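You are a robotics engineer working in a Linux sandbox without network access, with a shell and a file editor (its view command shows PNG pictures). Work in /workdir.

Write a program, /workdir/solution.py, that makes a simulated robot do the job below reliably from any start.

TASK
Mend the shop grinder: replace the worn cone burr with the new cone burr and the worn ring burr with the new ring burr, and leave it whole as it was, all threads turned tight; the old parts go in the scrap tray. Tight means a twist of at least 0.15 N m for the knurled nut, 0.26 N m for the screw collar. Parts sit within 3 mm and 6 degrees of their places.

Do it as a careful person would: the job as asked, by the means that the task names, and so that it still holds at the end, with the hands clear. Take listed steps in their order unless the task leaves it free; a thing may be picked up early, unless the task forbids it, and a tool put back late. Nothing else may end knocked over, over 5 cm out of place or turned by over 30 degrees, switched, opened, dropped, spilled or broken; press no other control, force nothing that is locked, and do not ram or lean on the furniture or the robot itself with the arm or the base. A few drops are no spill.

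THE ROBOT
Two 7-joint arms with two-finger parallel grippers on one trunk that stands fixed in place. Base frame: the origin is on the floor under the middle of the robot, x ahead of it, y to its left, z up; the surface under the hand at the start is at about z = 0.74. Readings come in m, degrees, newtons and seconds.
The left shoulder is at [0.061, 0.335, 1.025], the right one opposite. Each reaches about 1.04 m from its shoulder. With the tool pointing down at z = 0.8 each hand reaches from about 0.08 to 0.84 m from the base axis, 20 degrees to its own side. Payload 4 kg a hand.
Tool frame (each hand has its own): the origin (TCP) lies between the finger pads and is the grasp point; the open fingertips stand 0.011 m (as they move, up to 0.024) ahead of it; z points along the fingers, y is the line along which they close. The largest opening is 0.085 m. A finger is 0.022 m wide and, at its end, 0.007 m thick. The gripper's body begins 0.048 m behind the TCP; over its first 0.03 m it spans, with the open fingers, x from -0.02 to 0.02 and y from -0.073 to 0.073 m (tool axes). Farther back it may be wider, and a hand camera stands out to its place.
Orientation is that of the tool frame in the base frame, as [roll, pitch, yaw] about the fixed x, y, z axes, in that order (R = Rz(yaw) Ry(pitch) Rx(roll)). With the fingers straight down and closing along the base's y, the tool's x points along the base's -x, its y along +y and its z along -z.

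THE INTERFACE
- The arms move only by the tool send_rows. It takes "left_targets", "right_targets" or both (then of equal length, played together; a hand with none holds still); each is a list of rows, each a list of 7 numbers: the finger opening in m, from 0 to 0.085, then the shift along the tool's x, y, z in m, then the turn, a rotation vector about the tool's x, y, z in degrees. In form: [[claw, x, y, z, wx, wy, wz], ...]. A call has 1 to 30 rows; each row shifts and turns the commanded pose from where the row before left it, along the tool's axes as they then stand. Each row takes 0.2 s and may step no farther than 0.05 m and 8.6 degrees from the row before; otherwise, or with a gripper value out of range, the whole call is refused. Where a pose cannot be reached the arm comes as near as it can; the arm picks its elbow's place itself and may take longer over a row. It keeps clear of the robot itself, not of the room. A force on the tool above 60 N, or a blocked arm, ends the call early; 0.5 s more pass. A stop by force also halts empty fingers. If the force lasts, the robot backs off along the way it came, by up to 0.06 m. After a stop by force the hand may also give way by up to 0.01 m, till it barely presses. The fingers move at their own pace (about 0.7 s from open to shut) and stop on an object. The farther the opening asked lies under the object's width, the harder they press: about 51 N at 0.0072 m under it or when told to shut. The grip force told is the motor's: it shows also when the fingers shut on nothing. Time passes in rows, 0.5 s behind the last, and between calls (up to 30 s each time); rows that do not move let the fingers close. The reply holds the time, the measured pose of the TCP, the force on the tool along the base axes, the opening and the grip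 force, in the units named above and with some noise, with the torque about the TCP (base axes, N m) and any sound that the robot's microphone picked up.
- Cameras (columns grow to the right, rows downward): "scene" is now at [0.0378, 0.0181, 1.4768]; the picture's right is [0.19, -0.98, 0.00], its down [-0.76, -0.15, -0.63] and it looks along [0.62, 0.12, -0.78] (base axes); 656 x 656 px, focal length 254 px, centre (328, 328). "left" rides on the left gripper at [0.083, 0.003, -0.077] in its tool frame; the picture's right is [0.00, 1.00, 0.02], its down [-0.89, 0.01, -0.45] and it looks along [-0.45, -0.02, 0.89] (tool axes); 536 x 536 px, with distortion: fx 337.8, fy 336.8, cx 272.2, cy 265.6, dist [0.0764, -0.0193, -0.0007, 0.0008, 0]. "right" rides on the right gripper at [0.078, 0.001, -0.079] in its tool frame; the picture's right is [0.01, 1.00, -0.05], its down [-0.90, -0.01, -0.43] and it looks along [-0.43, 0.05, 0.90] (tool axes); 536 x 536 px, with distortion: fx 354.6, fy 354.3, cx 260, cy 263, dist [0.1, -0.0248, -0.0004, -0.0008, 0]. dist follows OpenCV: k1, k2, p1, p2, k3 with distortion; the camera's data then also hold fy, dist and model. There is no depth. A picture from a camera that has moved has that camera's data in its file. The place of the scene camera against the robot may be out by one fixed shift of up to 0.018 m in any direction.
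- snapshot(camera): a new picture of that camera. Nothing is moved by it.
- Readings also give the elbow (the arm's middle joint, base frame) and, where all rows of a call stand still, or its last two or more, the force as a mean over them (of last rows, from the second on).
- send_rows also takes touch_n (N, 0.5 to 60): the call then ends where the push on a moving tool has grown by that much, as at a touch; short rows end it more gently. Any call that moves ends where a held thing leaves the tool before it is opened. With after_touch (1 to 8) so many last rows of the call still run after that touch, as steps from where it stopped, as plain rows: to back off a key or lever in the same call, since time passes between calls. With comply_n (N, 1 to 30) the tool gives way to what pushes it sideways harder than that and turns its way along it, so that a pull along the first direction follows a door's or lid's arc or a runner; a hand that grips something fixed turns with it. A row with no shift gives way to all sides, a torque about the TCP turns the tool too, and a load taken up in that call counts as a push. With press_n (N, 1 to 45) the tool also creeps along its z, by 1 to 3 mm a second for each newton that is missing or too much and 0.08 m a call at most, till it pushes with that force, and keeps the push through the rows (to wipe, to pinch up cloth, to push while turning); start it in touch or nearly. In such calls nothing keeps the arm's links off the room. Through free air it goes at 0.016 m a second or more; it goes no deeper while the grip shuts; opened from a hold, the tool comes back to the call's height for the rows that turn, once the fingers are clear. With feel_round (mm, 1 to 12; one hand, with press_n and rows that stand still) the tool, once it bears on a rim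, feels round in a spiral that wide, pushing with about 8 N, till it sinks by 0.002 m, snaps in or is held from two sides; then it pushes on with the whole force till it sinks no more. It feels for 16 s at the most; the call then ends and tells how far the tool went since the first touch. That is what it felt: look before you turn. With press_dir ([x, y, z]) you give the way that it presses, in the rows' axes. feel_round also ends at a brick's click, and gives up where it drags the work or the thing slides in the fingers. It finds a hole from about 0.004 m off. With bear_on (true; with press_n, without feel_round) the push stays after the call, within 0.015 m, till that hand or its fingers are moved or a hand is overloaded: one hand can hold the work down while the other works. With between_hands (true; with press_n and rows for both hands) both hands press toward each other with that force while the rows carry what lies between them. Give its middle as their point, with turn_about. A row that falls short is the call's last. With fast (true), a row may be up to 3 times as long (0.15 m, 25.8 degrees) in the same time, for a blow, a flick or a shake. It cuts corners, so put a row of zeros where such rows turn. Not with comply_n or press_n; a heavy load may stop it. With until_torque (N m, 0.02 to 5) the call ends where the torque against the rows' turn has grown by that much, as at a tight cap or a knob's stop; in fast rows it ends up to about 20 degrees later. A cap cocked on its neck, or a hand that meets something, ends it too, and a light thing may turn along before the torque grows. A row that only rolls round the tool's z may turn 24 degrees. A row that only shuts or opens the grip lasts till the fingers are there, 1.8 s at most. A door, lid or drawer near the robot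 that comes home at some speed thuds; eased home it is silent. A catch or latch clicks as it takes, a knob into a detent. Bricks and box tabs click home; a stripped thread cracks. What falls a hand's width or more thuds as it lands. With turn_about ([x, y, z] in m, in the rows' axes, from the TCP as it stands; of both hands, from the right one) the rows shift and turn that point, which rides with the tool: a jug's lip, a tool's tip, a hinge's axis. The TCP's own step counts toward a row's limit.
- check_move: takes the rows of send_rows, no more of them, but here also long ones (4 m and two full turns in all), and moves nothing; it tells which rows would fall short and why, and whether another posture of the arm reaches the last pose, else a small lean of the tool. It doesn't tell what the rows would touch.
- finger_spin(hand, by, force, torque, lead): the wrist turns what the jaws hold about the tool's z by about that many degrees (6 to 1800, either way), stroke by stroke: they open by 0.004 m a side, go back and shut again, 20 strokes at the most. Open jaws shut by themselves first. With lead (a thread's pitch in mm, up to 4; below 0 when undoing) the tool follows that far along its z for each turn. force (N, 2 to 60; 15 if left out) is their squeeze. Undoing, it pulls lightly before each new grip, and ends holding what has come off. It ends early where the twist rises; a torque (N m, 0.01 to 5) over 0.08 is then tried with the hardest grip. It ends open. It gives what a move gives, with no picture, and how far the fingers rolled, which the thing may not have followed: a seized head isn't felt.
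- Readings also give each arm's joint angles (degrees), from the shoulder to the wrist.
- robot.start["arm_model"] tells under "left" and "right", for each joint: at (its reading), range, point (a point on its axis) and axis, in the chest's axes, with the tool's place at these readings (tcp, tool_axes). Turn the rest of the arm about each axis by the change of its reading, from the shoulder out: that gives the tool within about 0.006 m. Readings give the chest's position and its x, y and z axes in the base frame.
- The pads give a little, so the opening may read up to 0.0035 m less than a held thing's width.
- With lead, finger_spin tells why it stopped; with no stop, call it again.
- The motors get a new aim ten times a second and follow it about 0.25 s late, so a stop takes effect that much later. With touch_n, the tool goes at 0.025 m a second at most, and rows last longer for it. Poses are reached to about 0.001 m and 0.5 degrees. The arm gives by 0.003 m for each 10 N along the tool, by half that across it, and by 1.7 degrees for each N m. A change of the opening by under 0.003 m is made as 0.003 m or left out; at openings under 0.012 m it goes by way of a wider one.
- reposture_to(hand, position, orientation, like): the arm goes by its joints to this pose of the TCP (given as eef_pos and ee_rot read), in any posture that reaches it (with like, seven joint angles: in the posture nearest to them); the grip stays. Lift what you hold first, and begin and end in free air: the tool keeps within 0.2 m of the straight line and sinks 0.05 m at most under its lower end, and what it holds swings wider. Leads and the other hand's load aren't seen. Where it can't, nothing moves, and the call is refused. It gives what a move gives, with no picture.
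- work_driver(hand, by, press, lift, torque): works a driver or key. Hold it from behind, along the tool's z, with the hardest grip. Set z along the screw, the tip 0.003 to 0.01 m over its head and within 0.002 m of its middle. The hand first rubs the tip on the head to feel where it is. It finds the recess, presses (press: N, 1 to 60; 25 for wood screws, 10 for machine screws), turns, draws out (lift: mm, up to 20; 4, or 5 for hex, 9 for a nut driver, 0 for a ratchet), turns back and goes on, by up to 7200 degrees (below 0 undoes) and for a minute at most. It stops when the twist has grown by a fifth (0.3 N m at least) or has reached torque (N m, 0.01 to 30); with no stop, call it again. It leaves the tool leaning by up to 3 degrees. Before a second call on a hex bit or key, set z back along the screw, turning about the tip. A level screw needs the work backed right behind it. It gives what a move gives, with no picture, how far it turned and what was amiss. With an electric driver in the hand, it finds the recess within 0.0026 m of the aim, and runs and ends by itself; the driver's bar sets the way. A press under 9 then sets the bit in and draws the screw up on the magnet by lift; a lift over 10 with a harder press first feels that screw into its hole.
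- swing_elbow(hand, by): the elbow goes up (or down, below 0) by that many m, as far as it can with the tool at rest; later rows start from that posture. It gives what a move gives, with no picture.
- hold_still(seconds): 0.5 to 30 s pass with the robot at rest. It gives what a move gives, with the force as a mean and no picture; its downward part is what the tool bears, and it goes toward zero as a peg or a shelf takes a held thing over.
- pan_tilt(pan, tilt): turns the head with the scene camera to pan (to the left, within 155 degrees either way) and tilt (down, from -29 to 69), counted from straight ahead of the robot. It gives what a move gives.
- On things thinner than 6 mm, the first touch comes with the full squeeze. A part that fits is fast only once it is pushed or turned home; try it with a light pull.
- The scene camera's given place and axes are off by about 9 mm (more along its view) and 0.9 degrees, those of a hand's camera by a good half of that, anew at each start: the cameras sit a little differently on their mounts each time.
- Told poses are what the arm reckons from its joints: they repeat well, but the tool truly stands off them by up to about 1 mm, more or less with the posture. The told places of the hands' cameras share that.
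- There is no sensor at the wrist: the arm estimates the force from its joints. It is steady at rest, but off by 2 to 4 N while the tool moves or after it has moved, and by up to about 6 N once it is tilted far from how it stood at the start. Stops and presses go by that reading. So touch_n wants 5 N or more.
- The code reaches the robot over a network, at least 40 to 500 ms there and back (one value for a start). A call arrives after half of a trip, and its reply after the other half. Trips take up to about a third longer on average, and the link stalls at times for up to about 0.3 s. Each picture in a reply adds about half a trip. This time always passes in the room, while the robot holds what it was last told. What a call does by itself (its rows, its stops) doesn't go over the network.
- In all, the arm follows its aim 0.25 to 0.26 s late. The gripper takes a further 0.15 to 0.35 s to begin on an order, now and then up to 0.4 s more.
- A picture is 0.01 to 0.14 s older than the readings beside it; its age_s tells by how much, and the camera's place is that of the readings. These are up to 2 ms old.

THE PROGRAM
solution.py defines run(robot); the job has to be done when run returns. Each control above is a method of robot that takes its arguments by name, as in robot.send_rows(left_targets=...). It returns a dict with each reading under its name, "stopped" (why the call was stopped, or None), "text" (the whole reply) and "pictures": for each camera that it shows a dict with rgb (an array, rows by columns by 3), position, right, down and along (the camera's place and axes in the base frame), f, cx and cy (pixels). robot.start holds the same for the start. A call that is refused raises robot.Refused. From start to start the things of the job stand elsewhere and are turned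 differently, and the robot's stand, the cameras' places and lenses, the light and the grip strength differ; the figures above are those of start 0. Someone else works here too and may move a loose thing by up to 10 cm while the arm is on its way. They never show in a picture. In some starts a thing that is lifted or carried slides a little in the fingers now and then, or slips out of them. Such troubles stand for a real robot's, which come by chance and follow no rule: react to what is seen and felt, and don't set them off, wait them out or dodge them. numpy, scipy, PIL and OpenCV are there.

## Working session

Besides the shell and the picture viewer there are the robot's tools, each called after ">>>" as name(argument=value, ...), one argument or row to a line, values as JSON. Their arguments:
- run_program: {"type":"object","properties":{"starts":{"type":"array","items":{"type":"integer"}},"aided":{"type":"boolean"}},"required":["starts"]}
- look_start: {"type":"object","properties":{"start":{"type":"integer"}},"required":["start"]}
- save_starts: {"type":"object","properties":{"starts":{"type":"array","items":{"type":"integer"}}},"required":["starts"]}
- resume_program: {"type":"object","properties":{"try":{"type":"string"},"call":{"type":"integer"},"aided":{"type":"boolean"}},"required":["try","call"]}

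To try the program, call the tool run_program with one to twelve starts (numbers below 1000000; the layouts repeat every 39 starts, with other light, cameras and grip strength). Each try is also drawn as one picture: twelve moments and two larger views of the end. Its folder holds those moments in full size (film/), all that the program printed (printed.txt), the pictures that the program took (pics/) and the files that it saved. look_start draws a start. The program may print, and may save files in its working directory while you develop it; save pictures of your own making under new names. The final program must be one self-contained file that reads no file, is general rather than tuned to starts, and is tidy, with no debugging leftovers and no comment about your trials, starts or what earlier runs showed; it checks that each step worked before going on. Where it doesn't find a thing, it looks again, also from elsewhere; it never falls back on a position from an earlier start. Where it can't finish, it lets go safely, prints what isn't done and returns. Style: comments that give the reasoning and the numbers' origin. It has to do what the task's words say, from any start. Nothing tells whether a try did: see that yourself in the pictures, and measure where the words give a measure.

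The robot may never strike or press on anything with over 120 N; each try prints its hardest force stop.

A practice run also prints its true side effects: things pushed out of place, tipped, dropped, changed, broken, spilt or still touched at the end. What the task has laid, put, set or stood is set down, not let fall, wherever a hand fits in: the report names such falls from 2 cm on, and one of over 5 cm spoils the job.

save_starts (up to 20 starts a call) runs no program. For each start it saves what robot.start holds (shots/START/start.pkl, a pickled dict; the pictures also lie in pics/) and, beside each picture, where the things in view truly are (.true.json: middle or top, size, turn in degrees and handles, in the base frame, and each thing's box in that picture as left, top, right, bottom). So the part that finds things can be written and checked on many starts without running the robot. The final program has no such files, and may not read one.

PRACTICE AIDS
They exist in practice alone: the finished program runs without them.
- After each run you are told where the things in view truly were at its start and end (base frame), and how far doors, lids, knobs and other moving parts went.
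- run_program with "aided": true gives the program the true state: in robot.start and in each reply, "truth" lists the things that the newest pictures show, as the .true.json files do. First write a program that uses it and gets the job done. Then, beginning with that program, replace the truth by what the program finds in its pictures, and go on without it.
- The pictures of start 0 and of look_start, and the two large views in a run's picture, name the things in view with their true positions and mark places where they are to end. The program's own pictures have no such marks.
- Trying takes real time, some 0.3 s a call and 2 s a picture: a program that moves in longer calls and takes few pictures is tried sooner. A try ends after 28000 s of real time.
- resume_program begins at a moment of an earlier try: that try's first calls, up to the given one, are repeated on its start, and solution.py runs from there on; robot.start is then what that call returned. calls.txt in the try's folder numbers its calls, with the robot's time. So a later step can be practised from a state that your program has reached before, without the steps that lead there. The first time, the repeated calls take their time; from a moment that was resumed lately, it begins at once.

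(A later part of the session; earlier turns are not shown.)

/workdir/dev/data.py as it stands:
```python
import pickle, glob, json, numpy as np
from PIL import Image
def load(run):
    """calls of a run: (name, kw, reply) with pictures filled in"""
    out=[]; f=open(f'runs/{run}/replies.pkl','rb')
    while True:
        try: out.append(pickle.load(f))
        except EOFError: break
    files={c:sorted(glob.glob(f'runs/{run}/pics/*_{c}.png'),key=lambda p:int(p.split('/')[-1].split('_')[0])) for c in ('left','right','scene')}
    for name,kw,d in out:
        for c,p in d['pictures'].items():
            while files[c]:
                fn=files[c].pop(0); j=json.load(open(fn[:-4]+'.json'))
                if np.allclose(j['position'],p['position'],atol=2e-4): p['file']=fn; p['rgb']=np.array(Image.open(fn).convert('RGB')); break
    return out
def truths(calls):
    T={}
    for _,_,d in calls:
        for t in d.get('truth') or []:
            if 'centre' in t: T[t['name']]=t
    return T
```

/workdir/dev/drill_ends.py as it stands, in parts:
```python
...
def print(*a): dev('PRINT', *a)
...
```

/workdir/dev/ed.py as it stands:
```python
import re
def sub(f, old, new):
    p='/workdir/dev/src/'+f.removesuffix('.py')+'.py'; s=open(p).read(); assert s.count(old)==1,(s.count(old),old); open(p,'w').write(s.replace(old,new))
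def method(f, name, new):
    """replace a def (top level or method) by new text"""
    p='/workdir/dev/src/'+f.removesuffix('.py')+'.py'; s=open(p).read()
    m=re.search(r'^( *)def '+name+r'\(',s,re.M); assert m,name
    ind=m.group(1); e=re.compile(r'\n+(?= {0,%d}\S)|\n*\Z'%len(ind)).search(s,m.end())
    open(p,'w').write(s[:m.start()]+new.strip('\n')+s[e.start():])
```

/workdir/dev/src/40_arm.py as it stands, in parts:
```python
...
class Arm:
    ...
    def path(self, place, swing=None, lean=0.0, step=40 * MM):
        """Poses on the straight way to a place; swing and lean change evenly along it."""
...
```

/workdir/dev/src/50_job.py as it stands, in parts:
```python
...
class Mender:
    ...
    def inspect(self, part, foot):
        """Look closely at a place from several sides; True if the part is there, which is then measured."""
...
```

```bash
cd /workdir && cat dev/src/50_job*
```

```text
TABLE = 0.74                          # about, by the task; the true height follows from a touch
SWINGS = np.arange(45.0, 316, 15)
MARGIN = 15 * MM                      # kept to everything while travelling
# Degrees each way. From its side any part tips over beyond 45 in all; from its top the ring burr needs 64.
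TIPS = {"side": (38, 29), "top": (38,)}
ATTEMPTS = 5                          # at each step
# Where a seat is felt for, along the tool's x and y. The fits take in a part from about 0.8 mm off;
# the jaws centre it along y, so the pattern is longer along x.
SEARCH = MM * np.array([(0, 0)] + [(side * x, side * y) for x, y in
                                   [(1.1, 0), (0.55, 0.95), (-0.55, 0.95), (2.2, 0), (1.65, 0.95), (-1.65, 0.95),
                                    (0, 1.9), (3.3, 0)] for side in (1, -1)])


class Mender:
    """Does the job with the left arm, which has the grinder and the tray on its side."""

    def __init__(self, robot):
        self.robot = robot
        self.arm = Arm(robot, "left")
        self.axis = None                    # where the grinder's axis meets the table
        self.back = None                    # bearing from the grinder's front to its back
        self.stroke = SWINGS[[0, -1]]       # the swings between which the hand can turn over the grinder
        self.bench = None
        self.to_do = ["all of it"]

    # ---- Finding one's way about ----

    def sight_grinder(self):
        """Find the grinder roughly from the head, then measure its lid with the hand's camera."""
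        arm = self.arm
        pan, tilt = self.robot.start["head pan, tilt"]
        for aside in (0, -20, 20):
            if aside:
                arm.claw, arm.mount[:] = OPEN, 0
                arm.move(at(arm.aim, TABLE + 0.45))
                arm.move(at(arm.shoulder + 0.45 * bearing(pan - 60), TABLE + 0.45), 90)
                self.robot.pan_tilt(pan=pan + aside, tilt=tilt)
            view = View(self.robot.snapshot(camera="scene")["pictures"]["scene"])
            xy, score = find_grinder(view, TABLE, 0.65 * bearing(pan + aside), 0.3)
            dev('coarse', xy, score)  #dev
            # A weak sighting may be the hand's fault; once that is out of the view, it is worth a closer look.
            if score > (0.25 if aside else 0.33):
                self.axis = at(xy, TABLE)
                self.ready_arm()
                try:
                    return self.calibrate()
                except Trouble as trouble:
                    print(f"Looking again, as {trouble}.")
        raise Trouble("the grinder is not to be seen")

    def ready_arm(self):
        """Bring the hand out over the table with the elbow upright, where it is clear of the wall."""
        arm = self.arm
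        azimuth = arm.azimuth(self.axis) - 12
        place = at(arm.shoulder + 0.48 * bearing(azimuth), TABLE + 0.42)
        if self.bench:
            self.travel(place, 180)
        for swing in (np.clip(arm.attitude()[0], SWING_MIN, SWING_MAX), 180):
            try:
                # These joint angles put the arm in the upright plane through shoulder and hand.
                return arm.reposture(place, 180, like=[17 - azimuth, 20, 22, 70, 0, 90, 0])
            except self.robot.Refused:
                dev('refused')  #dev
                arm.move(place, swing)

    def gaze(self, target, distance, swing, lean=0.0):
        """Look at a point from high above everything."""
        self.arm.move(self.arm.viewpoint(target, distance, swing, lean), swing, lean)
        return self.arm.look()

    def calibrate(self):
        """Measure the lid, and on its round rim how the hand camera truly sits."""
        arm = self.arm
        views = [self.gaze(self.axis + UP * 0.25, 0.27, 180, 20)]
        lid = Part("lid", self.axis, 1.04)
        lid.foot = lid.likeness(views[0], 0.08)[1].foot
        views += [self.gaze(lid.top, 0.19, swing) for swing in (135, 45, 225, 315)]

        def retrace(views):
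            # Until the mount is known, each view shows the rim at a place and size of its own.
            lid.traces = []
            for view in views:
                score, guess = lid.likeness(view, 0.035)
                dev('retrace', score, guess.scale)  #dev
                if score > 0.55:
                    guess.trace([view], 2 * MM)
                    lid.traces += guess.traces
            if len(lid.traces) < 4:
                raise Trouble("the grinder's lid is not to be seen")

        retrace(views)
        adjust([lid], views, [0, 2 * MM], 0.02, 0.05, arm.mount)
        dev('lid', lid.foot, lid.scale, arm.mount, lid.support())  #dev
        # Pictures taken around one axis hardly tell height from size; a touch on the knob does.
        lid.resize(lid.scale)
        knob = lid.foot + UP * (lid.height + tips_ahead(0))
        arm.claw = 0.0
        arm.move(knob + UP * 0.035, 225)
        if not arm.feel(knob - UP * 0.03):
            raise Trouble("the lid's knob is not where it was seen")
        lid.foot = lid.foot + UP * (arm.place - knob)[2]
        arm.move(knob + UP * 0.035)
        arm.claw = OPEN
        views += [self.gaze(lid.top + 0.05 * bearing(arm.azimuth(knob) + side), 0.22, 180) for side in (-60, 60)]
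        retrace(views)
        adjust([lid], views, [0, 2 * MM, 1.5 * MM], 0.3 * MM, 0.1, arm.mount)
        lid.resize(lid.scale)
        dev('lid', lid.foot, lid.scale, arm.mount, lid.support()); versus(self, lid)  #dev
        return lid, views

    def survey(self):
        """Find the grinder, the tray and the new burrs, and map what else stands about."""
        Arm(self.robot, "right").move(np.array([0.35, -0.42, 1.18]), 320)   # out of the way
        lid, views = self.sight_grinder()
        axis = self.axis = lid.foot - UP * lid.seat
        sides, _ = find_box(views, axis + UP * 8 * MM, 0.05, 0.115)   # the plate that it stands on
        self.back = min(sides, key=lambda side: abs(wrap(side - self.arm.azimuth(axis))))
        back, left = bearing(self.back), bearing(self.back + 90)
        tray = None
        # The first five looks cover the table within reach; the others are only for a tray not yet seen.
        for number, (ahead, aside) in enumerate([(-0.15, -0.2), (0, -0.33), (0.1, -0.13), (0.1, 0.13), (-0.15, 0.15),
                                                 (0, 0.15), (0.15, 0.15), (0, 0)]):
            if tray and number >= 5:
                break
            views.append(self.overlook(axis + ahead * back + aside * left))
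            tray = find_tray(views[-1], axis + 0.1 * back + 0.1 * left) or tray
        if not tray:
            raise Trouble("the scrap tray is not to be seen")
        sides, _ = find_box(views, axis + UP * 8 * MM, 0.05, 0.115)
        self.back = max(sides, key=lambda side: bearing(side) @ back)
        dev('back', self.back)  #dev

        old = [lid] + [Part(kind, axis, lid.scale, "worn" * ("burr" in kind)) for kind in list(KINDS)[1:]]
        new = [Part(kind, axis, lid.scale, "new") for kind in KINDS if "burr" in kind]
        hidden = []
        for burr in new:
            places = self.sightings(burr, views, Grid(axis - 0.1 * left, [0.33, 0.42], 1.5 * MM), 3, new)
            if places:
                burr.foot = places[0]
            else:
                hidden.append(burr)
            versus(self, burr)  #dev
        self.bench = Bench(views, axis, bearing(self.back), tray, old + new)
        dump('bench', self.bench.heights, self.bench.bare, axis, self.arm.mount, lid.scale)  #dev
        for burr in hidden:
            self.locate(burr)
        return old, new

    def sightings(self, part, views, grid, agree, parts):
        """Places where `agree` views show a part's outline and no other part is known, the likeliest first."""
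        poses = part.poses(grid.centre, 15)
        scores = [np.sort([ndimage.maximum_filter(pose.match(view, grid), 3) for view in views], 0)[-agree:].mean(0)
                  for pose in poses]
        score, which = np.max(scores, 0), np.argmax(scores, 0)
        # The square tabs that hold down the grinder's plate look like a small part on its side.
        known = [(self.axis + 0.076 * part.scale * bearing(self.back + side), 0.012) for side in (-90, 90)]
        known += [(self.axis, 0.06)] + [(other.foot, other.radius) for other in parts if other is not part]
        for middle, radius in known:
            score[grid.distances(middle) < radius] = 0
        places, enough = [], max(0.8 * score.max(), 0.48) if part.face == "foot" else part.faint
        while score.max() > enough and len(places) < 4:
            xy, best = grid.best(score)
            score[grid.distances(xy) < 0.02] = 0
            pose = poses[which[grid.index(xy)]]
            pose.foot = at(xy, grid.centre[2])
            if part.face == "foot" or self.bench.is_new(pose, best):
                dev('sighting', part.name, xy, best, pose.face)  #dev
                places.append(pose.foot)
        return places

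    def overlook(self, target):
        """Look down at a place from above everything, with the hand kept off the walls and the shoulder."""
        arm = self.arm
        for wall in (bearing(self.back), bearing(self.back + 90)):
            target = target - wall * max((target - self.axis) @ wall - 0.15, 0)
        far = np.clip(np.linalg.norm((target - arm.shoulder)[:2]), 0.3, 0.8)
        target = at(arm.shoulder + far * bearing(arm.azimuth(target)), self.axis[2])
        # The camera looks back from beyond the hand; the less the hand leans, the farther out it can stay.
        lean = min(100 * (far - 0.3), 20)
        arm.claw = OPEN
        self.travel(arm.viewpoint(target, 0.49, 180, lean), 180, lean)
        return arm.look()

    def sight_tray(self):
        middle, along, _ = self.bench.tray
        for target in [middle] + [middle + 0.1 * bearing(self.back + side) for side in (0, 180, 270)]:
            tray = find_tray(self.overlook(target), middle)
            dev('tray', tray, self.bench.tray)  #dev
            if tray:
                return self.bench.set_tray((tray[0], tray[1] * np.sign(tray[1] @ along), tray[2]))
        raise Trouble("the scrap tray is not to be found")

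    def inspect(self, part, foot):
        """Look closely at a place from several sides; True if the part is there, which is then measured."""
        arm = self.arm
        for height in np.arange(max(part.height + 0.065, 0.09), TALLEST, 0.02):
            lean = arm.least_lean(foot + UP * height)
            place = arm.place_for(foot, UP * height, 180, lean)
            (low, high), room = self.free_swings(place, 12 * MM, lean)
            if room >= 12 * MM:
                break
        middle = np.clip(180, low + 45, high - 45)
        swings = (middle - 45, middle + 45) if part.face == "foot" else np.linspace(low, high, 3)
        arm.claw, views = OPEN, []
        for swing in sorted(swings, reverse=bool(arm.attitude()[0] > middle)):
            self.travel(place, swing, lean)
            views.append(arm.look())
        # It may stand on the mat, the tray's floor or the grinder's plate.
        poses = [pose for raised in range(-2, 18, 2) for pose in part.poses(foot + UP * raised * MM, 6)]
        scores = [pose.snap(views, 15 * MM, 0.75 * MM) for pose in poses]
        dev('inspect', part.name, height, [s for s, p in zip(scores, poses) if p.face == 'foot'], {f: round(max(s for s, p in zip(scores, poses) if p.face == f), 2).item() for f in {p.face for p in poses}})  #dev
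        seen = poses[np.argmax(scores)]
        if max(scores) < (part.faint if seen.face == "side" else 0.45):
            return False
        if seen.face != "foot":
            part.rest(seen.face)
            part.foot, part.yaw = seen.foot, seen.yaw
            dev('FALLEN', part.name, part.face, part.foot, part.yaw)  #dev
            return True
        adjust([seen], views, [1.5 * MM, MM], 2 * MM, 0.002)
        dev('inspect dz', (seen.foot[2] - foot[2]) / MM, seen.support())  #dev
        if any(np.linalg.norm(seen.top - other.top) < 6 * MM for other in self.bench.parts if other is not part):
            return False
        if part.kind == "cone burr":
            # Its slot shows as 9.1 by 6.3 mm; on the shaft the long sides face the grinder's front and back.
            sides, offsets = find_box(views, seen.top, 2.6 * MM, 6.5 * MM)
            spans = (offsets[:2] + offsets[2:]) / part.scale / MM
            dev('slot', spans, sides[np.argmin(spans)])  #dev
            if abs(spans.mean() - 7.7) > 1.4 or abs(np.ptp(spans) - 2.8) > 1.2:
                return False
            part.yaw = sides[np.argmin(spans)] - self.back
        part.rest("foot")
        # The height as seen and as expected are both good to about a millimetre.
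        raised = seen.foot[2] - foot[2]
        part.foot = seen.foot - UP * raised / 2 * (abs(raised) < 2.8 * MM)
        versus(self, part)  #dev
        return True

    def locate(self, part):
        """Make sure of where a part stands on the table: it may have fallen, or someone may have moved it."""
        last = at(part.foot, self.axis[2])
        if np.linalg.norm(last - self.axis) > 0.05:
            part.foot = last
            if self.inspect(part, last):
                return
        views = []
        for number, half in enumerate((0.13, 0.2, 0.32, 0.5)):
            views += [self.overlook(last + 0.45 * half * bearing(side + 60 * number)) for side in (0, 120, 240)]
            for place in self.sightings(part, views, Grid(last, half, 1.5 * MM), 2, self.bench.parts):
                if self.inspect(part, place):
                    return
        part.rest(None)   # it may have been knocked over
        raise Trouble(f"the {part.name} is not to be found")

    # ---- Moving among the things on the table ----

    def gap(self, place, axes, opening, but=None):
        """Room left around the hand, and what it holds, at a pose."""
        arm, balls = self.arm, hand_balls(opening)
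        if arm.held:
            edge = rim(arm.hold, arm.held.radius, np.arange(16) * np.pi / 8)
            balls = np.vstack([balls, np.column_stack([edge, np.zeros(16)])])
        balls[:, :3] = place + balls[:, :3] @ axes.T
        return self.bench.gap(balls, but or arm.held) if self.bench else np.inf

    def room(self, place, swing, lean, opening, but=None):
        """The same for a posture, and for the arm too.

        The elbow is kept 7 cm inside the table's edge by the wall, and the wrist 0.3 m from the
        shoulder; nearer, the folded arm would strike out backward.
        """
        arm = self.arm
        axes = arm.posture(place, swing, lean)
        elbow = (arm.elbow_at(place, swing) - self.axis) @ bearing(self.back + 90)
        return min(self.gap(place, axes, opening, but), self.bench.left_edge - 0.07 - elbow,
                   np.linalg.norm(place - WRIST * axes[:, 2] - arm.shoulder) - 0.3)

    def best_swing(self, point, offset, opening, swings=SWINGS, lean=0.0, but=None):
        """The swing with least lean and most room; among equals, the one nearest mid-range."""
< truncated lines 282-469 >
...    arm.tilt(part.in_jaws, -angle)
        if arm.grip(part):
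            arm.shift(arm.aim + UP * 0.025, 10 * MM)
            arm.tilt(part.in_jaws, 2 * angle)
            arm.feel(arm.aim - UP * 0.04)
            arm.release()
            part.foot, angle = spot, -angle
        arm.shift(arm.aim - arm.aim_axes[:, 2] * 0.06, 10 * MM)
        arm.tilt(np.zeros(3), angle)
        dev('tipped elbow', arm.elbow_drift())  #dev

    def set_down(self, foot, swing, lean=0.0, slack=7 * MM):
        """Stand the held part at a place; False, and still holding it, if something is in the way."""
        arm = self.arm
        part = arm.held  #dev
        place = arm.place_for(foot, arm.hold, swing, lean)
        self.travel(place + UP * 0.1, swing, lean)
        self.go(place + UP * 0.05, swing, lean, 10 * MM)
        borne = self.lower(place, 12 * MM)
        dev('set', part.name, borne, (arm.place - place) / MM)  #dev
        if not (borne and self.sunk_to(foot[2] + slack)):
            self.go(arm.aim + UP * 0.03, swing, lean)
            return False
        arm.release()
        versus(self, part)  #dev
        return True

    def park(self, lean=0.0, swings=SWINGS):
        """Stand the held part on a bare place of the table."""
        arm, part = self.arm, self.arm.held
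        slack = 7 * MM
        for wanted in (12 * MM, 0):
            for spot in self.bench.spots(part, arm.shoulder):
                swing = self.best_swing(spot, arm.hold, part.opening, swings, lean)
                place = arm.place_for(spot, arm.hold, swing, lean)
                if self.room(place, swing, lean, part.opening) > wanted:
                    if self.set_down(spot, swing, lean, slack):
                        return self.withdraw(part)
                    slack += 6 * MM   # if it is held up at one place after another, it hangs lower than was seen
        raise Trouble(f"there is no room for the {part.name}")

    def scrap(self):
        """Stand the held burr in the tray, the ring toward one end and the cone toward the other."""
        arm, bench, part = self.arm, self.bench, self.arm.held
        middle, along, _ = bench.tray
        # The tray is about 140 by 100 mm inside, and its floor 4 mm thick.
        spot = at(middle + along * (0.02 if part.kind == "ring burr" else -0.036), self.axis[2] + 4 * MM)
        if self.set_down(spot, self.best_swing(spot, arm.hold, part.opening)):
            self.withdraw(part)
        else:
            self.park()
        self.sight_tray()
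        if not bench.in_tray(part):
            raise Trouble(f"the {part.name} is not in the tray")

    # ---- Work on the grinder ----

    def find_axis(self, nut):
        """Refine the grinder's axis on the nut, which sits on the shaft itself."""
        arm = self.arm
        place = nut.top + UP * 0.045
        (low, high), _ = self.free_swings(place, 5 * MM)
        arm.claw, views = OPEN, []
        for swing in np.linspace(high, low, 4):
            self.travel(place, swing)
            views.append(arm.look())
        face = Round(KINDS["nut"][0][1:], KINDS["nut"][1], nut.foot, nut.scale)
        score = face.snap(views, 6 * MM, 0.5 * MM)
        adjust([face], views, [2 * MM, MM], 2 * MM, 0.02)
        dev('axis', score, (face.foot - nut.foot) / MM, face.scale, face.support())  #dev
        if score > 0.3 and np.linalg.norm((face.foot - self.axis)[:2]) < 2.5 * MM:
            self.axis[:2] = face.foot[:2]
        self.stroke, _ = self.free_swings(nut.top + UP * 0.035, 5 * MM)
        dev('stroke', self.stroke)  #dev

    def on_grinder(self, part):
        """Whether a part sits on the grinder; if so, it is measured.

        The hopper would tip under a finger, so it is looked at. The others are told from the round
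        parts below them by resting the half-shut fingers on their top, which repeats to 0.3 mm.
        """
        arm = self.arm
        foot = at(self.axis, part.home or self.axis[2] + part.seat)
        if np.linalg.norm((part.foot - foot)[:2]) > 0.05:
            return False
        part.foot = foot
        if part.kind == "hopper":
            return self.inspect(part, foot)
        arm.claw = max(part.width - 11 * MM, 14 * MM)
        place = foot + UP * (part.height + tips_ahead(arm.claw))
        self.travel(place + UP * (part.entry + 0.02), np.mean(self.stroke))
        touched = self.lower(place, 6.5 * MM)
        dev('top', part.name, touched, (arm.place - place) / MM)  #dev
        if touched:
            part.foot = foot + UP * (arm.place - place)[2]
        self.go(arm.aim + UP * 0.025)
        return touched

    def sits_home(self, part, slack=1.5 * MM):
        """Whether a part sits as low as it did at first; the hopper's height is only seen, not felt."""
        return (self.on_grinder(part) and part.foot[2] < part.home + slack + MM * (part.kind == "hopper")
                and np.linalg.norm((part.foot - self.axis)[:2]) < 2.5 * MM)

    def unscrew(self, part):
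        """Turn the held part off its thread, stroke by stroke, until it follows a light pull."""
        arm, place, foot = self.arm, self.arm.aim, part.foot
        low, high = self.stroke
        lead = THREADS[part.kind][0] * MM * (high - low) / 360
        for run in np.arange(lead, 1.5 * LONGEST_THREAD, lead):
            rise = UP * min(run, LONGEST_THREAD)
            arm.move(place + rise, high)
            before = arm.place
            arm.shift(place + rise + UP * 5 * MM, 2.5 * MM)
            dev('pull', (arm.place - before)[2] / MM)  #dev
            if (arm.place - before)[2] > 2 * MM:
                part.thread = part.thread or foot[2] + rise[2] - lead / 2 - part.home
                return
            arm.shift(place + rise)
            arm.release()
            arm.move(place + rise, low)
            part.foot = foot + rise
            if not arm.grip(part):
                break
        raise Trouble(f"the {part.name} does not come off its thread")

    def take_off(self, part):
        """Lift a part off the grinder; False if the jaws do not find it."""
        arm = self.arm
        part.home = part.home or part.foot[2]
        swing = self.best_swing(part.foot + UP * part.waist, part.in_jaws, part.opening, but=part)
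        if not self.take_hold(part, self.stroke[0] if part.kind in THREADS else swing):
            return False
        if part.kind in THREADS:
            self.unscrew(part)
        arm.shift(arm.aim + UP * 6 * MM, 1.5 * MM)
        self.go(arm.aim + UP * (part.entry + 0.015), step=5 * MM)
        return True

    def line_up(self, foot, swing):
        """Bring the held part down to just over a place.

        The joints stick and slip by up to a millimetre, so each step makes up for half of the miss.
        """
        arm = self.arm
        place = arm.place_for(foot, arm.hold, swing)
        self.go(place + UP * 10 * MM, swing, step=5 * MM)
        for short in (7, 5.5, 4.5, 4, 3.5, 3, 2.5):
            miss = at(foot - arm.held_foot(), 0)
            if short < 5 and np.linalg.norm(miss) < 0.35 * MM:
                break
            arm.shift(at(arm.aim + miss / 2, place[2] + short * MM))
        dev('lined', short, (arm.held_foot() - foot) / MM)  #dev

    def seat(self, part):
        """Lower the held part into its place, or onto its thread, feeling about if it lands on an edge."""
        arm = self.arm
        foot, entry = at(self.axis, part.home + part.thread), at(self.axis, part.home + part.entry)
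        swing = self.stroke[1] if part.kind in THREADS else 180
        if part.kind in ("lid", "hopper", "cone burr"):
            # These go back turned as they were; the cone's slot fits both ways round.
            for _ in range(3):
                swing = -arm.twist - arm.azimuth(arm.place_for(foot, arm.hold, swing))
                swing = np.clip(180 + wrap(swing - 180, 180 if part.kind == "cone burr" else 360), SWING_MIN, SWING_MAX)
        self.travel(arm.place_for(at(foot, max(entry[2], self.axis[2] + 0.175) + 0.02), arm.hold, swing), swing)
        # It is in once it is past half way; the cone may still land on the shaft's flats, 21 mm up.
        low_enough = foot[2] + np.clip((entry - foot)[2] / 2, 1.8 * MM, 10 * MM)
        for number, aside in enumerate(SEARCH):
            twist = (0, 4, -4)[number % 3] if part.kind == "cone burr" else 0
            self.line_up(entry + at(arm.axes[:, :2] @ aside, 1.5 * MM), swing + twist)
            arm.feel(arm.aim + UP * (foot[2] - arm.held_foot()[2] - 6 * MM))
            dev('seat', part.name, aside / MM, (arm.held_foot() - foot) / MM)  #dev
            if self.sunk_to(low_enough):
                return
        raise Trouble(f"the {part.name} does not go into its place")

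    def turn_in(self, place, swing):
        """One stroke down a thread; True if it ends at the stop.

        The torque reading jumps by up to 0.3 N m on its own, so a stop counts only if the next try
        gets no further.
        """
        arm = self.arm
        reached = np.inf
        while arm.move(place, swing, until_torque=0.28):
            if arm.attitude()[0] > reached - 8:
                return True
            reached = arm.attitude()[0]
        return False

    def tighten(self, part, place):
        """Twist a part tight; True if the wrist felt it.

        The margin covers the torque reading's noise of about 0.1 N m. The pads slip on the nut from
        about 0.5 N m on, so weak or slippery ones may need the smaller margin.
        """
        arm = self.arm
        pitch, tight = THREADS[part.kind]
        for margin in (0.2, 0.1):
            arm.move(place, np.mean(self.stroke) + 40)
            stopped = arm.read(self.robot.finger_spin(hand="left", by=80, force=40, torque=tight + margin, lead=pitch))
            arm.adopt()
            arm.jaws(part.opening)
            if "torque asked" in (stopped or ""):
                return True
        return False

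    def screw_down(self, part):
        """Run the held part down its thread and, once it sits as low as before, tighten it."""
        arm = self.arm
        low, high = self.stroke
        lead = THREADS[part.kind][0] * MM / 360
        # The hand keeps 1 mm (3 N) ahead of the part, so that the thread catches.
        begin, run, stops = at(self.axis, arm.place[2] - MM), 0.0, 0
        while run < part.thread + 4 * MM and stops < 3:
            place = begin - UP * min(run + lead * (high - low), part.thread - MM)
            at_stop = self.turn_in(place, low)
            run, stops = run + lead * (high - arm.attitude()[0]), stops + at_stop
            arm.release()
            dev('turned', part.name, round(run / MM, 2), 'of', round(part.thread / MM, 2), at_stop)  #dev
            if at_stop or run > part.thread + 1.5 * MM:
                self.withdraw(part)
                # One turn is 0.75 mm or more; a stop that stays where it is needs less proof.
                home = self.sits_home(part, 0.45 * MM * max(stops, 1))
                place = arm.place_for(part.foot + UP * part.waist, part.in_jaws, 180)
                arm.jaws(part.opening)
                self.lower(place)
                if home and self.tighten(part, place):
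                    return
            arm.move(place, high)
            if not arm.grip(part):
                break
        raise Trouble(f"the {part.name} does not get tight")

    def put_on(self):
        """Fit the held part to the grinder."""
        part = self.arm.held
        self.seat(part)
        if part.kind in THREADS:
            self.screw_down(part)
        else:
            self.arm.release()
        self.withdraw(part)
        if not self.sits_home(part):
            raise Trouble(f"the {part.name} does not sit right")
        versus(self, part)  #dev

    # ---- The job ----

    def stand_back(self):
        """After a mishap: get the hand empty and clear."""
        arm = self.arm
        if not arm.held:
            arm.jaws(arm.claw + 10 * MM)
        elif arm.feel(arm.aim + UP * 10 * MM):
            arm.release()   # it is stuck on the grinder
        self.go(arm.aim + UP * 0.04, *arm.attitude(), 5 * MM)
        if arm.held:
            self.park()

    def carry(self, part, deliver):
        """Fetch a part from wherever it is and deliver it; after a mishap, begin anew."""
        for attempt in range(ATTEMPTS):
            try:
                if attempt:
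                    self.stand_back()
                dev('carry', part.name, attempt, 'elbow', self.arm.elbow_drift())  #dev
                if not -0.07 < self.arm.elbow_drift() < 0.015:
                    self.ready_arm()
                if not (self.on_grinder(part) and self.take_off(part)):
                    self.pick_up(part)
                return deliver()
            except Trouble as trouble:
                print(f"Beginning this step anew, as {trouble}.")
        raise Trouble(f"the {part.name} gave trouble {ATTEMPTS} times")

    def discard(self, part):
        """Take a worn burr to the tray. Once it is out of the grinder, trouble with it holds up nothing else."""
        try:
            self.sight_tray()
            self.carry(part, self.scrap)
        except Trouble as trouble:
            self.stand_back()
            if self.on_grinder(part):
                raise
            print(f"The {part.name} is not set down in the tray, as {trouble}.")

    def mend(self):
        old, new = self.survey()
        fresh = {part.kind: part for part in old + new}
        self.to_do = [f"take off the {part.name}" for part in old]
        self.to_do += [f"fit the {fresh[part.kind].name}" for part in reversed(old)]
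        for part in old:
            if part.kind == "collar":
                self.find_axis(fresh["nut"])
            if fresh[part.kind] is part:
                self.carry(part, self.park)
            else:
                self.discard(part)
            self.to_do.pop(0)
        for part in reversed(old):
            fresh[part.kind].home = part.home
            self.carry(fresh[part.kind], self.put_on)
            self.to_do.pop(0)
        self.travel(self.axis + 0.15 * bearing(self.back - 100) + UP * 0.42, 180)

    def give_up(self):
        """Put down what the hand may still hold, and raise it clear of everything."""
        arm = self.arm
        try:
            self.stand_back()
        except (Trouble, self.robot.Refused):
            if arm.held:
                part = arm.part_with()
                arm.feel(at(arm.aim, self.axis[2]), 5 * MM)
                arm.jaws(part.opening)
        arm.move(at(arm.aim, TABLE + 0.42), *arm.attitude())


def run(robot):
    mender = Mender(robot)
    try:
        mender.mend()
    except (Trouble, robot.Refused, ValueError, IndexError) as trouble:
        # The last two come from the geometry, where the pictures give it nothing to work on.
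        print(f"Stopped, as {trouble}. Not done: {', '.join(mender.to_do)}.")
        mender.give_up()
```

```bash
cd /workdir && sed -n 280,482p dev/src/50_job.py
```

```text
    def best_swing(self, point, offset, opening, swings=SWINGS, lean=0.0, but=None):
        """The swing with least lean and most room; among equals, the one nearest mid-range."""
        def merit(swing):
            place = self.arm.place_for(point, offset, swing, lean)
            room = self.room(place, swing, lean, opening, but)
            return min(room, 0.025) - self.arm.least_lean(place) * 5 * MM - abs(swing - 180) * 1e-5
        return max(swings, key=merit)

    def free_swings(self, place, room, lean=0.0):
        """The widest range of swings, a quarter turn at least, that leaves the open hand that much room
        at a place or as much as there is; and the room that it leaves."""
        gaps = np.array([self.room(place, swing, lean, OPEN) for swing in SWINGS])
        room = min(room, ndimage.minimum_filter1d(gaps, 7)[3:-3].max())
        runs, _ = ndimage.label(gaps >= room)
        return SWINGS[runs == np.argmax(np.bincount(runs)[1:]) + 1][[0, -1]], room

    def go(self, place, swing=None, lean=0.0, step=30 * MM):
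        """A move through free air."""
        stopped = self.arm.move(place, swing, lean, step)
        if stopped:
            raise Trouble(f"the arm was stopped ({stopped})")

    def travel(self, place, swing, lean=0.0):
        """Go up, over and down to a place; over at the lowest level that clears everything."""
        arm = self.arm
        way = [(arm.aim, arm.aim_axes)] + arm.path(place, swing, lean, 10 * MM)
        level = max(arm.aim[2], place[2])
        opening = max(arm.claw, arm.width)
        while min(self.gap(at(mark, level), axes, opening) for mark, axes in way) < MARGIN:
            level += 10 * MM
            if level > self.axis[2] + TALLEST + 0.12:
                break
        dev('travel', place, swing, lean, 'level', round(level - self.axis[2], 3))  #dev
        if level > arm.aim[2] + MM:
            self.go(at(arm.aim, level), *arm.attitude())
        self.go(at(place, level), swing, lean)
        if level < place[2] + MM:
            return
        if self.gap(place, arm.aim_axes, opening) > 0:
            self.go(place, swing, lean)
        elif arm.feel(place, 5 * MM):
            arm.shift(arm.aim + UP * 10 * MM)

    def lower(self, place, beyond=0.0):
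        """Come down to a place, or a little beyond; True if something bore the hand up."""
        arm = self.arm
        way = (place - arm.aim) / np.linalg.norm(place - arm.aim)
        # The joints stick by up to a millimetre; what they lag is made up for on the last stretch.
        for short in (16 * MM, 8 * MM):
            if way @ (place - arm.aim) > short + MM:
                if arm.feel(place - way * short, 5 * MM):
                    return True
                axes = arm.aim_axes
                arm.adopt()
                arm.send([(place - way * (short - 2 * MM), axes)])
        return arm.feel(place + way * beyond)

    def withdraw(self, part):
        """Draw the open fingers back over the part's top."""
        arm = self.arm
        self.go(arm.aim - arm.aim_axes[:, 2] * (part.height - part.waist + 0.03), *arm.attitude(), 10 * MM)

    def take_hold(self, part, swing, lean=0.0):
        """Lower the open fingers around a part and grip it; False, with the hand drawn back, if that fails."""
        arm, offset = self.arm, part.in_jaws
        if lean > 8 and part.face == "foot":
            # A leaning finger dips its near corner, 11 mm off its middle. A flat part is taken so
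            # far toward that corner that it just clears the table.
            cosine, sine, _ = bearing(lean)
            offset = offset - [max(11 * MM - (part.waist - 5 * MM * cosine) / sine, 0), 0, 0]
        place = arm.place_for(part.foot + UP * part.waist, offset, swing, lean)
        dev('pick', part.name, swing, lean, self.room(place, swing, lean, part.opening, part))  #dev
        arm.claw = part.opening
        self.travel(place - arm.posture(place, swing, lean)[:, 2] * (part.height - part.waist + 0.04), swing, lean)
        if self.lower(place):
            arm.shift(arm.place + UP * 2 * MM)   # the fingertips come forward as they shut
        while arm.place[2] - place[2] < 4.5 * MM:
            if arm.grip(part):
                return True
            arm.shift(arm.aim + UP * 2.5 * MM)   # fingers that are too deep shut on what is wider below
        self.withdraw(part)
        return False

    def check_hold(self):
        """See whether the held part has slid down in the fingers, and allow for it. This is good to a millimetre."""
        arm, part = self.arm, self.arm.held
        view = arm.look()
        # From so near the clear hopper hardly shows, but the knob of the finger guard inside it does.
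        rims = ([(8, 72)], None) if part.kind == "hopper" else KINDS[part.kind][:2]
        slides = np.arange(-3, 15, 0.5) * MM
        scores = [Round(*rims, arm.held_foot() - UP * slide, part.scale).snap([view], MM, 0.5 * MM) for slide in slides]
        slide = slides[np.argmax(scores)]
        dev('slide', part.name, slide / MM, max(scores))  #dev
        if max(scores) > 0.33 and slide > 1.75 * MM:
            arm.hold = arm.hold - slide * UP @ arm.axes

    def sunk_to(self, height):
        """Whether the foot of the held part is below a height; a part that has slid stops the hand early."""
        if self.arm.held_foot()[2] > height:
            self.check_hold()
        return self.arm.held_foot()[2] <= height

    # ---- Work on the table ----

    def approach(self, part, missed):
        """Swing and lean for taking a part from the table; the hand leans only where reach or room demand it.

        After a miss the jaws close along another line.
        """
        arm = self.arm
        waist = part.foot + UP * part.waist
        choices = [SWINGS]
        if part.face == "side":
            # The jaws close across it or, failing that, on its ends.
            choices = [both_ways(part.yaw + turned - arm.azimuth(waist)) for turned in (0, 90)]
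        elif part.kind in ("lid", "hopper"):
            # The wrist must have enough of its turn left to put these back the way they were.
            back = SWINGS + arm.azimuth(waist) - arm.azimuth(self.axis) - part.yaw
            choices = [SWINGS[np.abs(wrap(back - 180)) < 135]]
        least = arm.least_lean(waist + UP * 0.025)
        ways = []
        for lean, swings in product(np.arange(least, max(least + 1, 46), 15), choices):
            swings = [swing for swing in swings if not missed or abs(wrap(swing - missed, 180)) > 25]
            if lean > 8 and part.face != "side":
                swings = [180]   # a standing part needs the closing line level
            if swings:
                swing = self.best_swing(waist, part.in_jaws, part.opening, swings, lean, part)
                room = self.room(arm.place_for(waist, part.in_jaws, swing, lean), swing, lean, part.opening, part)
                ways.append((min(room, 0) - 0.3 * MM * lean, swing, lean))
        return max(ways, key=lambda way: way[0])[1:]

    def pick_up(self, part):
        """Take a part from the table, so that both it and the hand are upright."""
        arm, missed = self.arm, None
        for _ in range(ATTEMPTS + 2):
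            self.locate(part)
            swing, lean = self.approach(part, missed)
            endwise = part.face == "side" and abs(wrap(part.yaw - arm.azimuth(part.foot) - swing, 180)) > 45
            if endwise:
                part.width = part.length
            missed = None if self.take_hold(part, swing, lean) else swing
            if missed:
                continue
            self.go(arm.aim + UP * 0.02, swing, lean, 10 * MM)
            if lean:
                self.park(lean, [swing])   # where an upright hand gets at it
            elif part.face != "foot":
                self.tip_over(part, endwise)
            else:
                return
        raise Trouble(f"the {part.name} could not be picked up")

    def tipping_room(self, spot, swing, tip):
        """Room for the hand and the elbow, and reach for the wrist, while the hand tilts both ways over a place."""
        arm, part = self.arm, self.arm.held
        upright = arm.place_for(spot, arm.hold, swing)
        rooms = [MARGIN]
        for angle in (-tip, 0, tip):
            place, axes = tilted(upright, arm.posture(upright, swing), part.in_jaws, angle)
            wrist = place - WRIST * axes[:, 2]
            far = np.linalg.norm(wrist - arm.shoulder)
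            # The elbow runs up to 12 cm ahead of a wrist that goes sideways.
            elbow = ((wrist + arm.shoulder) / 2 - self.axis) @ bearing(self.back + 90) + 0.12
            rooms += [self.gap(place, axes, part.opening), (far - 0.3) / 6, (REACH - far) / 3,
                      (self.bench.left_edge - 0.07 - elbow) / 3]
        return min(rooms)

    def tip_over(self, part, endwise):
        """Turn a fallen part, held in the hand, from its top onto its side or from its side onto its foot.

        It is put down where there is room, taken again with the hand tilted one way, and put down
        with the hand tilted the other way, from where it tips the last few degrees by itself.
        A part held by its ends is only laid ready there, for the next grip to go across it.
        """
        arm = self.arm
        ways = [(self.tipping_room(*way), *way)
                for way in product(self.bench.spots(part, arm.shoulder), SWINGS, TIPS[part.face])]
        room, spot, swing, tip = max(ways, key=lambda way: (min(way[0], 0), way[0] + way[3] * MM))
        dev('tip', spot, swing, tip, room)  #dev
        # A tilt above zero raises the end on the camera's side.
        angle = tip if abs(wrap(arm.twist)) > 90 else -tip
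        if endwise:
            swing = self.best_swing(spot, arm.hold, part.opening, both_ways(swing + 90))
        # The balls and the map's cells overrate hand and things by 5 mm or more between them.
        if room < -5 * MM or not self.set_down(spot, swing):
            raise Trouble(f"there is no room to stand up the {part.name}")
        if endwise:
            return self.withdraw(part)
        arm.shift(arm.place + UP * 4 * MM)   # the fingers' corners dip as they tilt
        arm.tilt(part.in_jaws, -angle)
        if arm.grip(part):
            arm.shift(arm.aim + UP * 0.025, 10 * MM)
            arm.tilt(part.in_jaws, 2 * angle)
            arm.feel(arm.aim - UP * 0.04)
            arm.release()
            part.foot, angle = spot, -angle
        arm.shift(arm.aim - arm.aim_axes[:, 2] * 0.06, 10 * MM)
        arm.tilt(np.zeros(3), angle)
        dev('tipped elbow', arm.elbow_drift())  #dev

    def set_down(self, foot, swing, lean=0.0, slack=7 * MM):
        """Stand the held part at a place; False, and still holding it, if something is in the way."""
        arm = self.arm
```

```bash
cd /workdir && cat dev/t_tip.py; echo ------; cat dev/t_242.py; echo -----; cat dev/build.sh
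```

```text
import sys,time,re; sys.path.insert(0,'dev')
from data import *
def dev(*a): pass
for f in sorted(glob.glob('dev/src/*.py')): exec(open(f).read())
def state(run):
    h,bare,axis,mount,sc=pickle.load(open(run+'/bench.pkl','rb')); L=open(run+'/log.txt').read().split('\n')
    m=object.__new__(Mender); a=m.arm=object.__new__(Arm); a.shoulder=SHOULDER; a.held=None
    m.axis=axis; m.back=[float(l.split()[1]) for l in L if re.match(r'back -?[\d.]+$',l)][0]
    t=[l for l in L if l.startswith('tray (')][0]; tray=eval(t[5:t.index(') (')+1].replace('array','np.array'))
    parts={}
    for l in L:
        if l.startswith('DRILL') or l.startswith('carry new cone'): break
        g=re.match(r'VS ([a-z ]+) \[(.*?)\]',l)
        if g:
            n=g.group(1); k=n.replace('new ','').replace('worn ',''); p=parts.setdefault(n,Part(k,axis,sc,n[:-len(k)].strip())); p.foot=np.array(g.group(2).split(),float)
    b=m.bench=object.__new__(Bench); b.axis=axis; b.parts=list(parts.values()); b.grid=Grid(axis + [0.02, -0.05, 0], [0.38, 0.48], 4 * MM); b.heights=h; b.bare=bare
    ahead,aside=b.offsets(axis,bearing(m.back)); top=ndimage.binary_opening(bare,disc(11)); b.left_edge=np.percentile(aside[top],99.8); b.inland=ahead-np.percentile(ahead[top],1); h[b.inland<0.015]=0; b.set_tray(tray)
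    return m,parts
def draw(m,marks=()):
    b=m.bench; g=b.grid
    im=cv2.applyColorMap(np.uint8(b.heights/0.3*255),cv2.COLORMAP_TURBO)[...,::-1].copy(); im[b.bare]=(90,90,90)
    im=cv2.resize(im[::-1,::-1],None,fx=1.6,fy=1.6,interpolation=cv2.INTER_NEAREST)
    def px(p): i,j=g.index(p); return (int(1.6*(g.shape[1]-j)),int(1.6*(g.shape[0]-i)))
    for p in b.parts: cv2.circle(im,px(p.foot),int(p.radius/g.cell*1.6),(255,255,255),-1)
    for p in marks: cv2.circle(im,px(p),2,(0,255,0),-1)
    return im
if __name__=='__main__':
  ims=[]
  for run in sorted(sum((glob.glob(f'runs/{r}*') for r in sys.argv[1:]),[])):
    m,parts=state(run); a=m.arm; out=[]; marks=[]; t=time.time()
    rooms=[]
    for n in ('lid','hopper','collar','nut','spacer'): parts[n].foot=m.axis+UP*parts[n].seat
    for n in ('lid','hopper','collar','nut','spacer'):
        p=parts[n]; a.held=p; a.hold=p.in_jaws+[0,0,p.waist]; done=False
        for wanted in (12*MM,0):
            for k,s in enumerate(m.bench.spots(p,a.shoulder)):
                sw=m.best_swing(s,a.hold,p.opening); r=m.room(a.place_for(s,a.hold,sw),sw,0,p.opening)
                if r>wanted: p.foot=s; rooms.append(round(r/MM)); done=True; break
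            if done: break
        else: rooms.append(None)
    for n,face in [('nut','side'),('spacer','side'),('new cone burr','side'),('new ring burr','top'),('collar','side')]:
        p=parts[n]; p.rest(face); a.held=p; a.hold=p.in_jaws+[0,0,p.waist]
        w=max(product(m.bench.spots(p,a.shoulder),SWINGS,TIPS[face]),key=lambda w:m.tipping_room(*w)+w[2]*MM)
        out.append(f'{w[2]}:{round(m.tipping_room(*w)/MM)}'); marks.append(w[0]); p.rest('foot')
    print(run[9:],round(m.bench.left_edge,3),rooms,*out,'edge',[round(m.bench.inland[m.bench.grid.index(parts[n].foot)]*100) for n in ('lid','hopper','collar','nut','spacer','new cone burr','new ring burr')],round(m.bench.inland[m.bench.grid.index(m.axis)]*100),round(time.time()-t,1))
    im=draw(m,marks); cv2.putText(im,run[9:],(5,15),0,0.5,(255,255,255)); ims.append(im)
  while len(ims)%4: ims.append(0*ims[0])
  Image.fromarray(np.vstack([np.hstack(ims[i:i+4]) for i in range(0,len(ims),4)])).save('/tmp/a.png')
------
import sys, json; sys.path.insert(0,'dev')
from t_tip import *
m,parts=state('runs/031_start203'); h,bare,axis,mount,sc=pickle.load(open('runs/043_start242/bench.pkl','rb'))
def V(n):
    p=f'runs/042_start242/pics/{n:03d}_left'; d=json.load(open(p+'.json')); d['rgb']=np.array(Image.open(p+'.png').convert('RGB')); return View(d,mount)
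views=[V(n) for n in (7,11,15,19,23,32,36,41,44,48,51,56)]
P={}; m.axis=axis; m.back=[float(l.split()[1]) for l in open('runs/043_start242/log.txt') if l.startswith('back')][0]; m.bench.tray=find_tray(views[-2],axis+[.08,.2,0])
for n,xy in {'new cone burr':(.531,.066),'new ring burr':(.669,.114)}.items():
    P[n]=Part(n[4:],axis,sc,'new'); P[n].foot=at(xy,axis[2])
for n in ('lid','hopper','collar','nut','spacer'): P[n]=Part(n,axis,sc)
m.bench=Bench(views,axis,bearing(m.back),m.bench.tray,list(P.values()))
for n,xy in {'new cone burr':(.527,.058),'spacer':(.576,.396),'hopper':(.46,.108),'lid':(.635,.02),'nut':(.594,.112),'collar':(.555,.504)}.items(): P[n].foot=at(xy,axis[2])
a=m.arm; p=P['new cone burr']; p.rest('side')
for yaw in range(0,180,15):
    p.yaw=yaw; sw,le=m.approach(p,None); w=p.foot+UP*p.waist
    print(yaw,round(sw),le,abs(wrap(p.yaw - a.azimuth(p.foot) - sw, 180)) > 45,round(m.room(a.place_for(w,p.in_jaws,sw,le),sw,le,p.opening,p)/MM),end=' | ')
a.held=p; a.hold=p.in_jaws+[0,0,p.waist]
ways=[(m.tipping_room(*w),*w) for w in product(m.bench.spots(p,a.shoulder),SWINGS,TIPS['side'])]
w=max(ways,key=lambda way:(way[0]>0,way[0]+way[3]*MM)); print('\n',w)
sw=m.best_swing(w[1],a.hold,p.opening,both_ways(w[2]+90)); print(sw,m.room(a.place_for(w[1],a.hold,sw),sw,0,p.opening))
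Image.fromarray(draw(m,[w[1]])).save('/tmp/a.png')
def parts_of(m,spot,swing,tip):
    arm,part=m.arm,m.arm.held; upright=arm.place_for(spot,arm.hold,swing); out=[]
    for angle in (-tip,0,tip):
        place,axes=tilted(upright,arm.posture(upright,swing),part.in_jaws,angle); wrist=place-WRIST*axes[:,2]; far=np.linalg.norm(wrist-arm.shoulder)
        elbow=((wrist+arm.shoulder)/2-m.axis)@bearing(m.back+90)+0.12
        out.append([m.gap(place,axes,part.opening),(far-0.3)/6,(REACH-far)/3,(m.bench.left_edge-0.07-elbow)/3])
    return np.round(np.min(out,0)/MM,1), np.round(np.array(out)[:,0]/MM)
def report(m,p):
    a=m.arm; p.rest('side'); a.held=p; a.hold=p.in_jaws+[0,0,p.waist]; b=m.bench
    S=list(b.spots(p,a.shoulder))
    ok=(ndimage.distance_transform_edt(b.bare&~b.under(b.tray),b.grid.cell)>p.radius+0.012)&(b.inland>0.03)&(b.grid.distances(a.shoulder)<0.69)
    for o in b.parts:
        if o is not p: ok&=b.grid.distances(o.foot)>o.radius+p.radius+0.015
    A=[at(xy,m.axis[2]) for xy in b.grid.xy[::3,::3][ok[::3,::3]]]
    for name,spots in (('spots',S),('all',A)):
        w=max(((m.tipping_room(*w),*w) for w in product(spots,SWINGS,TIPS['side'])),key=lambda w:w[0])
        print('  ',name,len(spots),round(w[0]/MM,1),np.round(w[1][:2],2),w[2:],*parts_of(m,*w[1:]),round(b.inland[b.grid.index(w[1])],2))
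report(m,p)
for r in ('031_start201','032_start209','032_start210','032_start214'):
    m,parts=state('runs/'+r); print(r); report(m,parts['new cone burr'])
-----
#!/bin/bash
# dev/build.sh [final]
cd /workdir
if [ "$1" = final ]; then cat dev/src/*.py | grep -v '#dev$' > solution.py; else cat dev/src/*.py dev/wrap.py $1 > solution.py; fi
python -m py_compile solution.py && wc -l solution.py; rm -rf __pycache__
```

```bash
cd /workdir && cp -r dev/src dev/src_045 && python dev/t_tip.py 031 032 2>&1 | cut -c1-90 > /tmp/before.txt; python - <<'E'
import sys; sys.path.insert(0,'dev')
from ed import *
import inspect
print(inspect.getsource(sub))
E
cat /tmp/before.txt
```

```text
def sub(f, old, new):
    p='/workdir/dev/src/'+f.removesuffix('.py')+'.py'; s=open(p).read(); assert s.count(old)==1,(s.count(old),old); open(p,'w').write(s.replace(old,new))

start195 0.33 [40, 16, 20, 19, 22] 38:-3 38:2 38:2 38:0 38:14 edge [15, 25, 7, 7, 17, 4, 1
start196 0.329 [32, 28, 20, 22, 22] 38:15 38:15 38:15 38:14 38:12 edge [15, 21, 5, 6, 30, 
start197 0.328 [25, 32, 28, 25, 26] 38:15 38:15 38:13 38:15 38:15 edge [28, 14, 14, 33, 40
start198 0.331 [36, 31, 31, 31, 22] 38:15 38:15 38:15 38:15 38:9 edge [14, 24, 32, 10, 33,
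start199 0.332 [29, 31, 23, 25, 21] 38:12 38:12 38:11 38:6 38:-1 edge [14, 14, 4, 5, 29, 1
start200 0.331 [44, 32, 29, 23, 14] 38:15 38:15 38:15 38:15 38:15 edge [23, 17, 11, 32, 29
start201 0.331 [29, 14, 14, 27, 27] 38:-4 38:-6 38:-4 38:-8 38:-20 edge [17, 4, 20, 2, 2, 
start202 0.331 [28, 19, 25, 15, 25] 38:15 38:13 38:15 38:14 38:-14 edge [10, 28, 32, 15, 5
start203 0.331 [25, 1, 17, 24, 14] 38:13 38:12 38:15 38:15 38:15 edge [21, 19, 5, 16, 11, 
start204 0.332 [20, 16, 26, 23, 27] 38:3 38:8 38:5 38:-2 29:14 edge [19, 5, 13, 12, 4, 6, 
start205 0.33 [28, 25, 29, 23, 25] 38:15 38:15 38:15 38:15 38:-2 edge [26, 33, 15, 31, 16,
start206 0.331 [29, 28, 31, 33, 28] 38:15 38:15 38:15 38:15 38:-13 edge [24, 35, 16, 11, 3
start207 0.332 [18, 20, 20, 27, 16] 38:15 38:14 38:15 38:15 38:15 edge [21, 7, 4, 9, 32, 3
start208 0.331 [31, 48, 20, 24, 17] 38:4 38:5 38:4 38:0 38:0 edge [22, 6, 28, 31, 7, 30, 1
start209 0.332 [29, 16, 13, 17, 21] 38:-1 38:-1 38:0 38:-1 29:-1 edge [7, 15, 20, 19, 30, 
start210 0.329 [38, 26, 35, 27, 21] 38:-1 38:4 38:-1 38:-3 38:3 edge [32, 14, 36, 35, 26, 
start211 0.333 [52, 24, 37, 33, 28] 38:15 38:15 38:15 38:15 38:0 edge [13, 33, 24, 11, 8, 
start212 0.331 [18, 28, 23, 17, 22] 38:4 38:5 38:7 38:3 38:1 edge [25, 6, 5, 8, 17, 13, 19
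start213 0.331 [33, 18, 25, 26, 23] 38:15 38:15 38:15 38:15 38:15 edge [15, 25, 7, 31, 6, 
start214 0.331 [38, 32, 23, 17, 28] 38:1 38:1 38:-2 38:-5 38:14 edge [12, 13, 4, 18, 4, 13
start215 0.327 [48, 32, 18, 19, 29] 29:5 38:-4 29:6 38:-2 38:-2 edge [11, 7, 20, 20, 4, 4,
start216 0.33 [37, 16, 20, 28, 36] 38:0 38:12 29:0 38:-8 29:15 edge [12, 18, 4, 4, 4, 30, 
start217 0.33 [42, 24, 28, 20, 25] 38:15 38:15 38:15 38:15 38:4 edge [13, 32, 26, 9, 19, 1
start218 0.328 [28, 8, 22, 25, 18] 38:10 38:7 38:8 38:10 38:2 edge [8, 17, 23, 13, 18, 8, 
```

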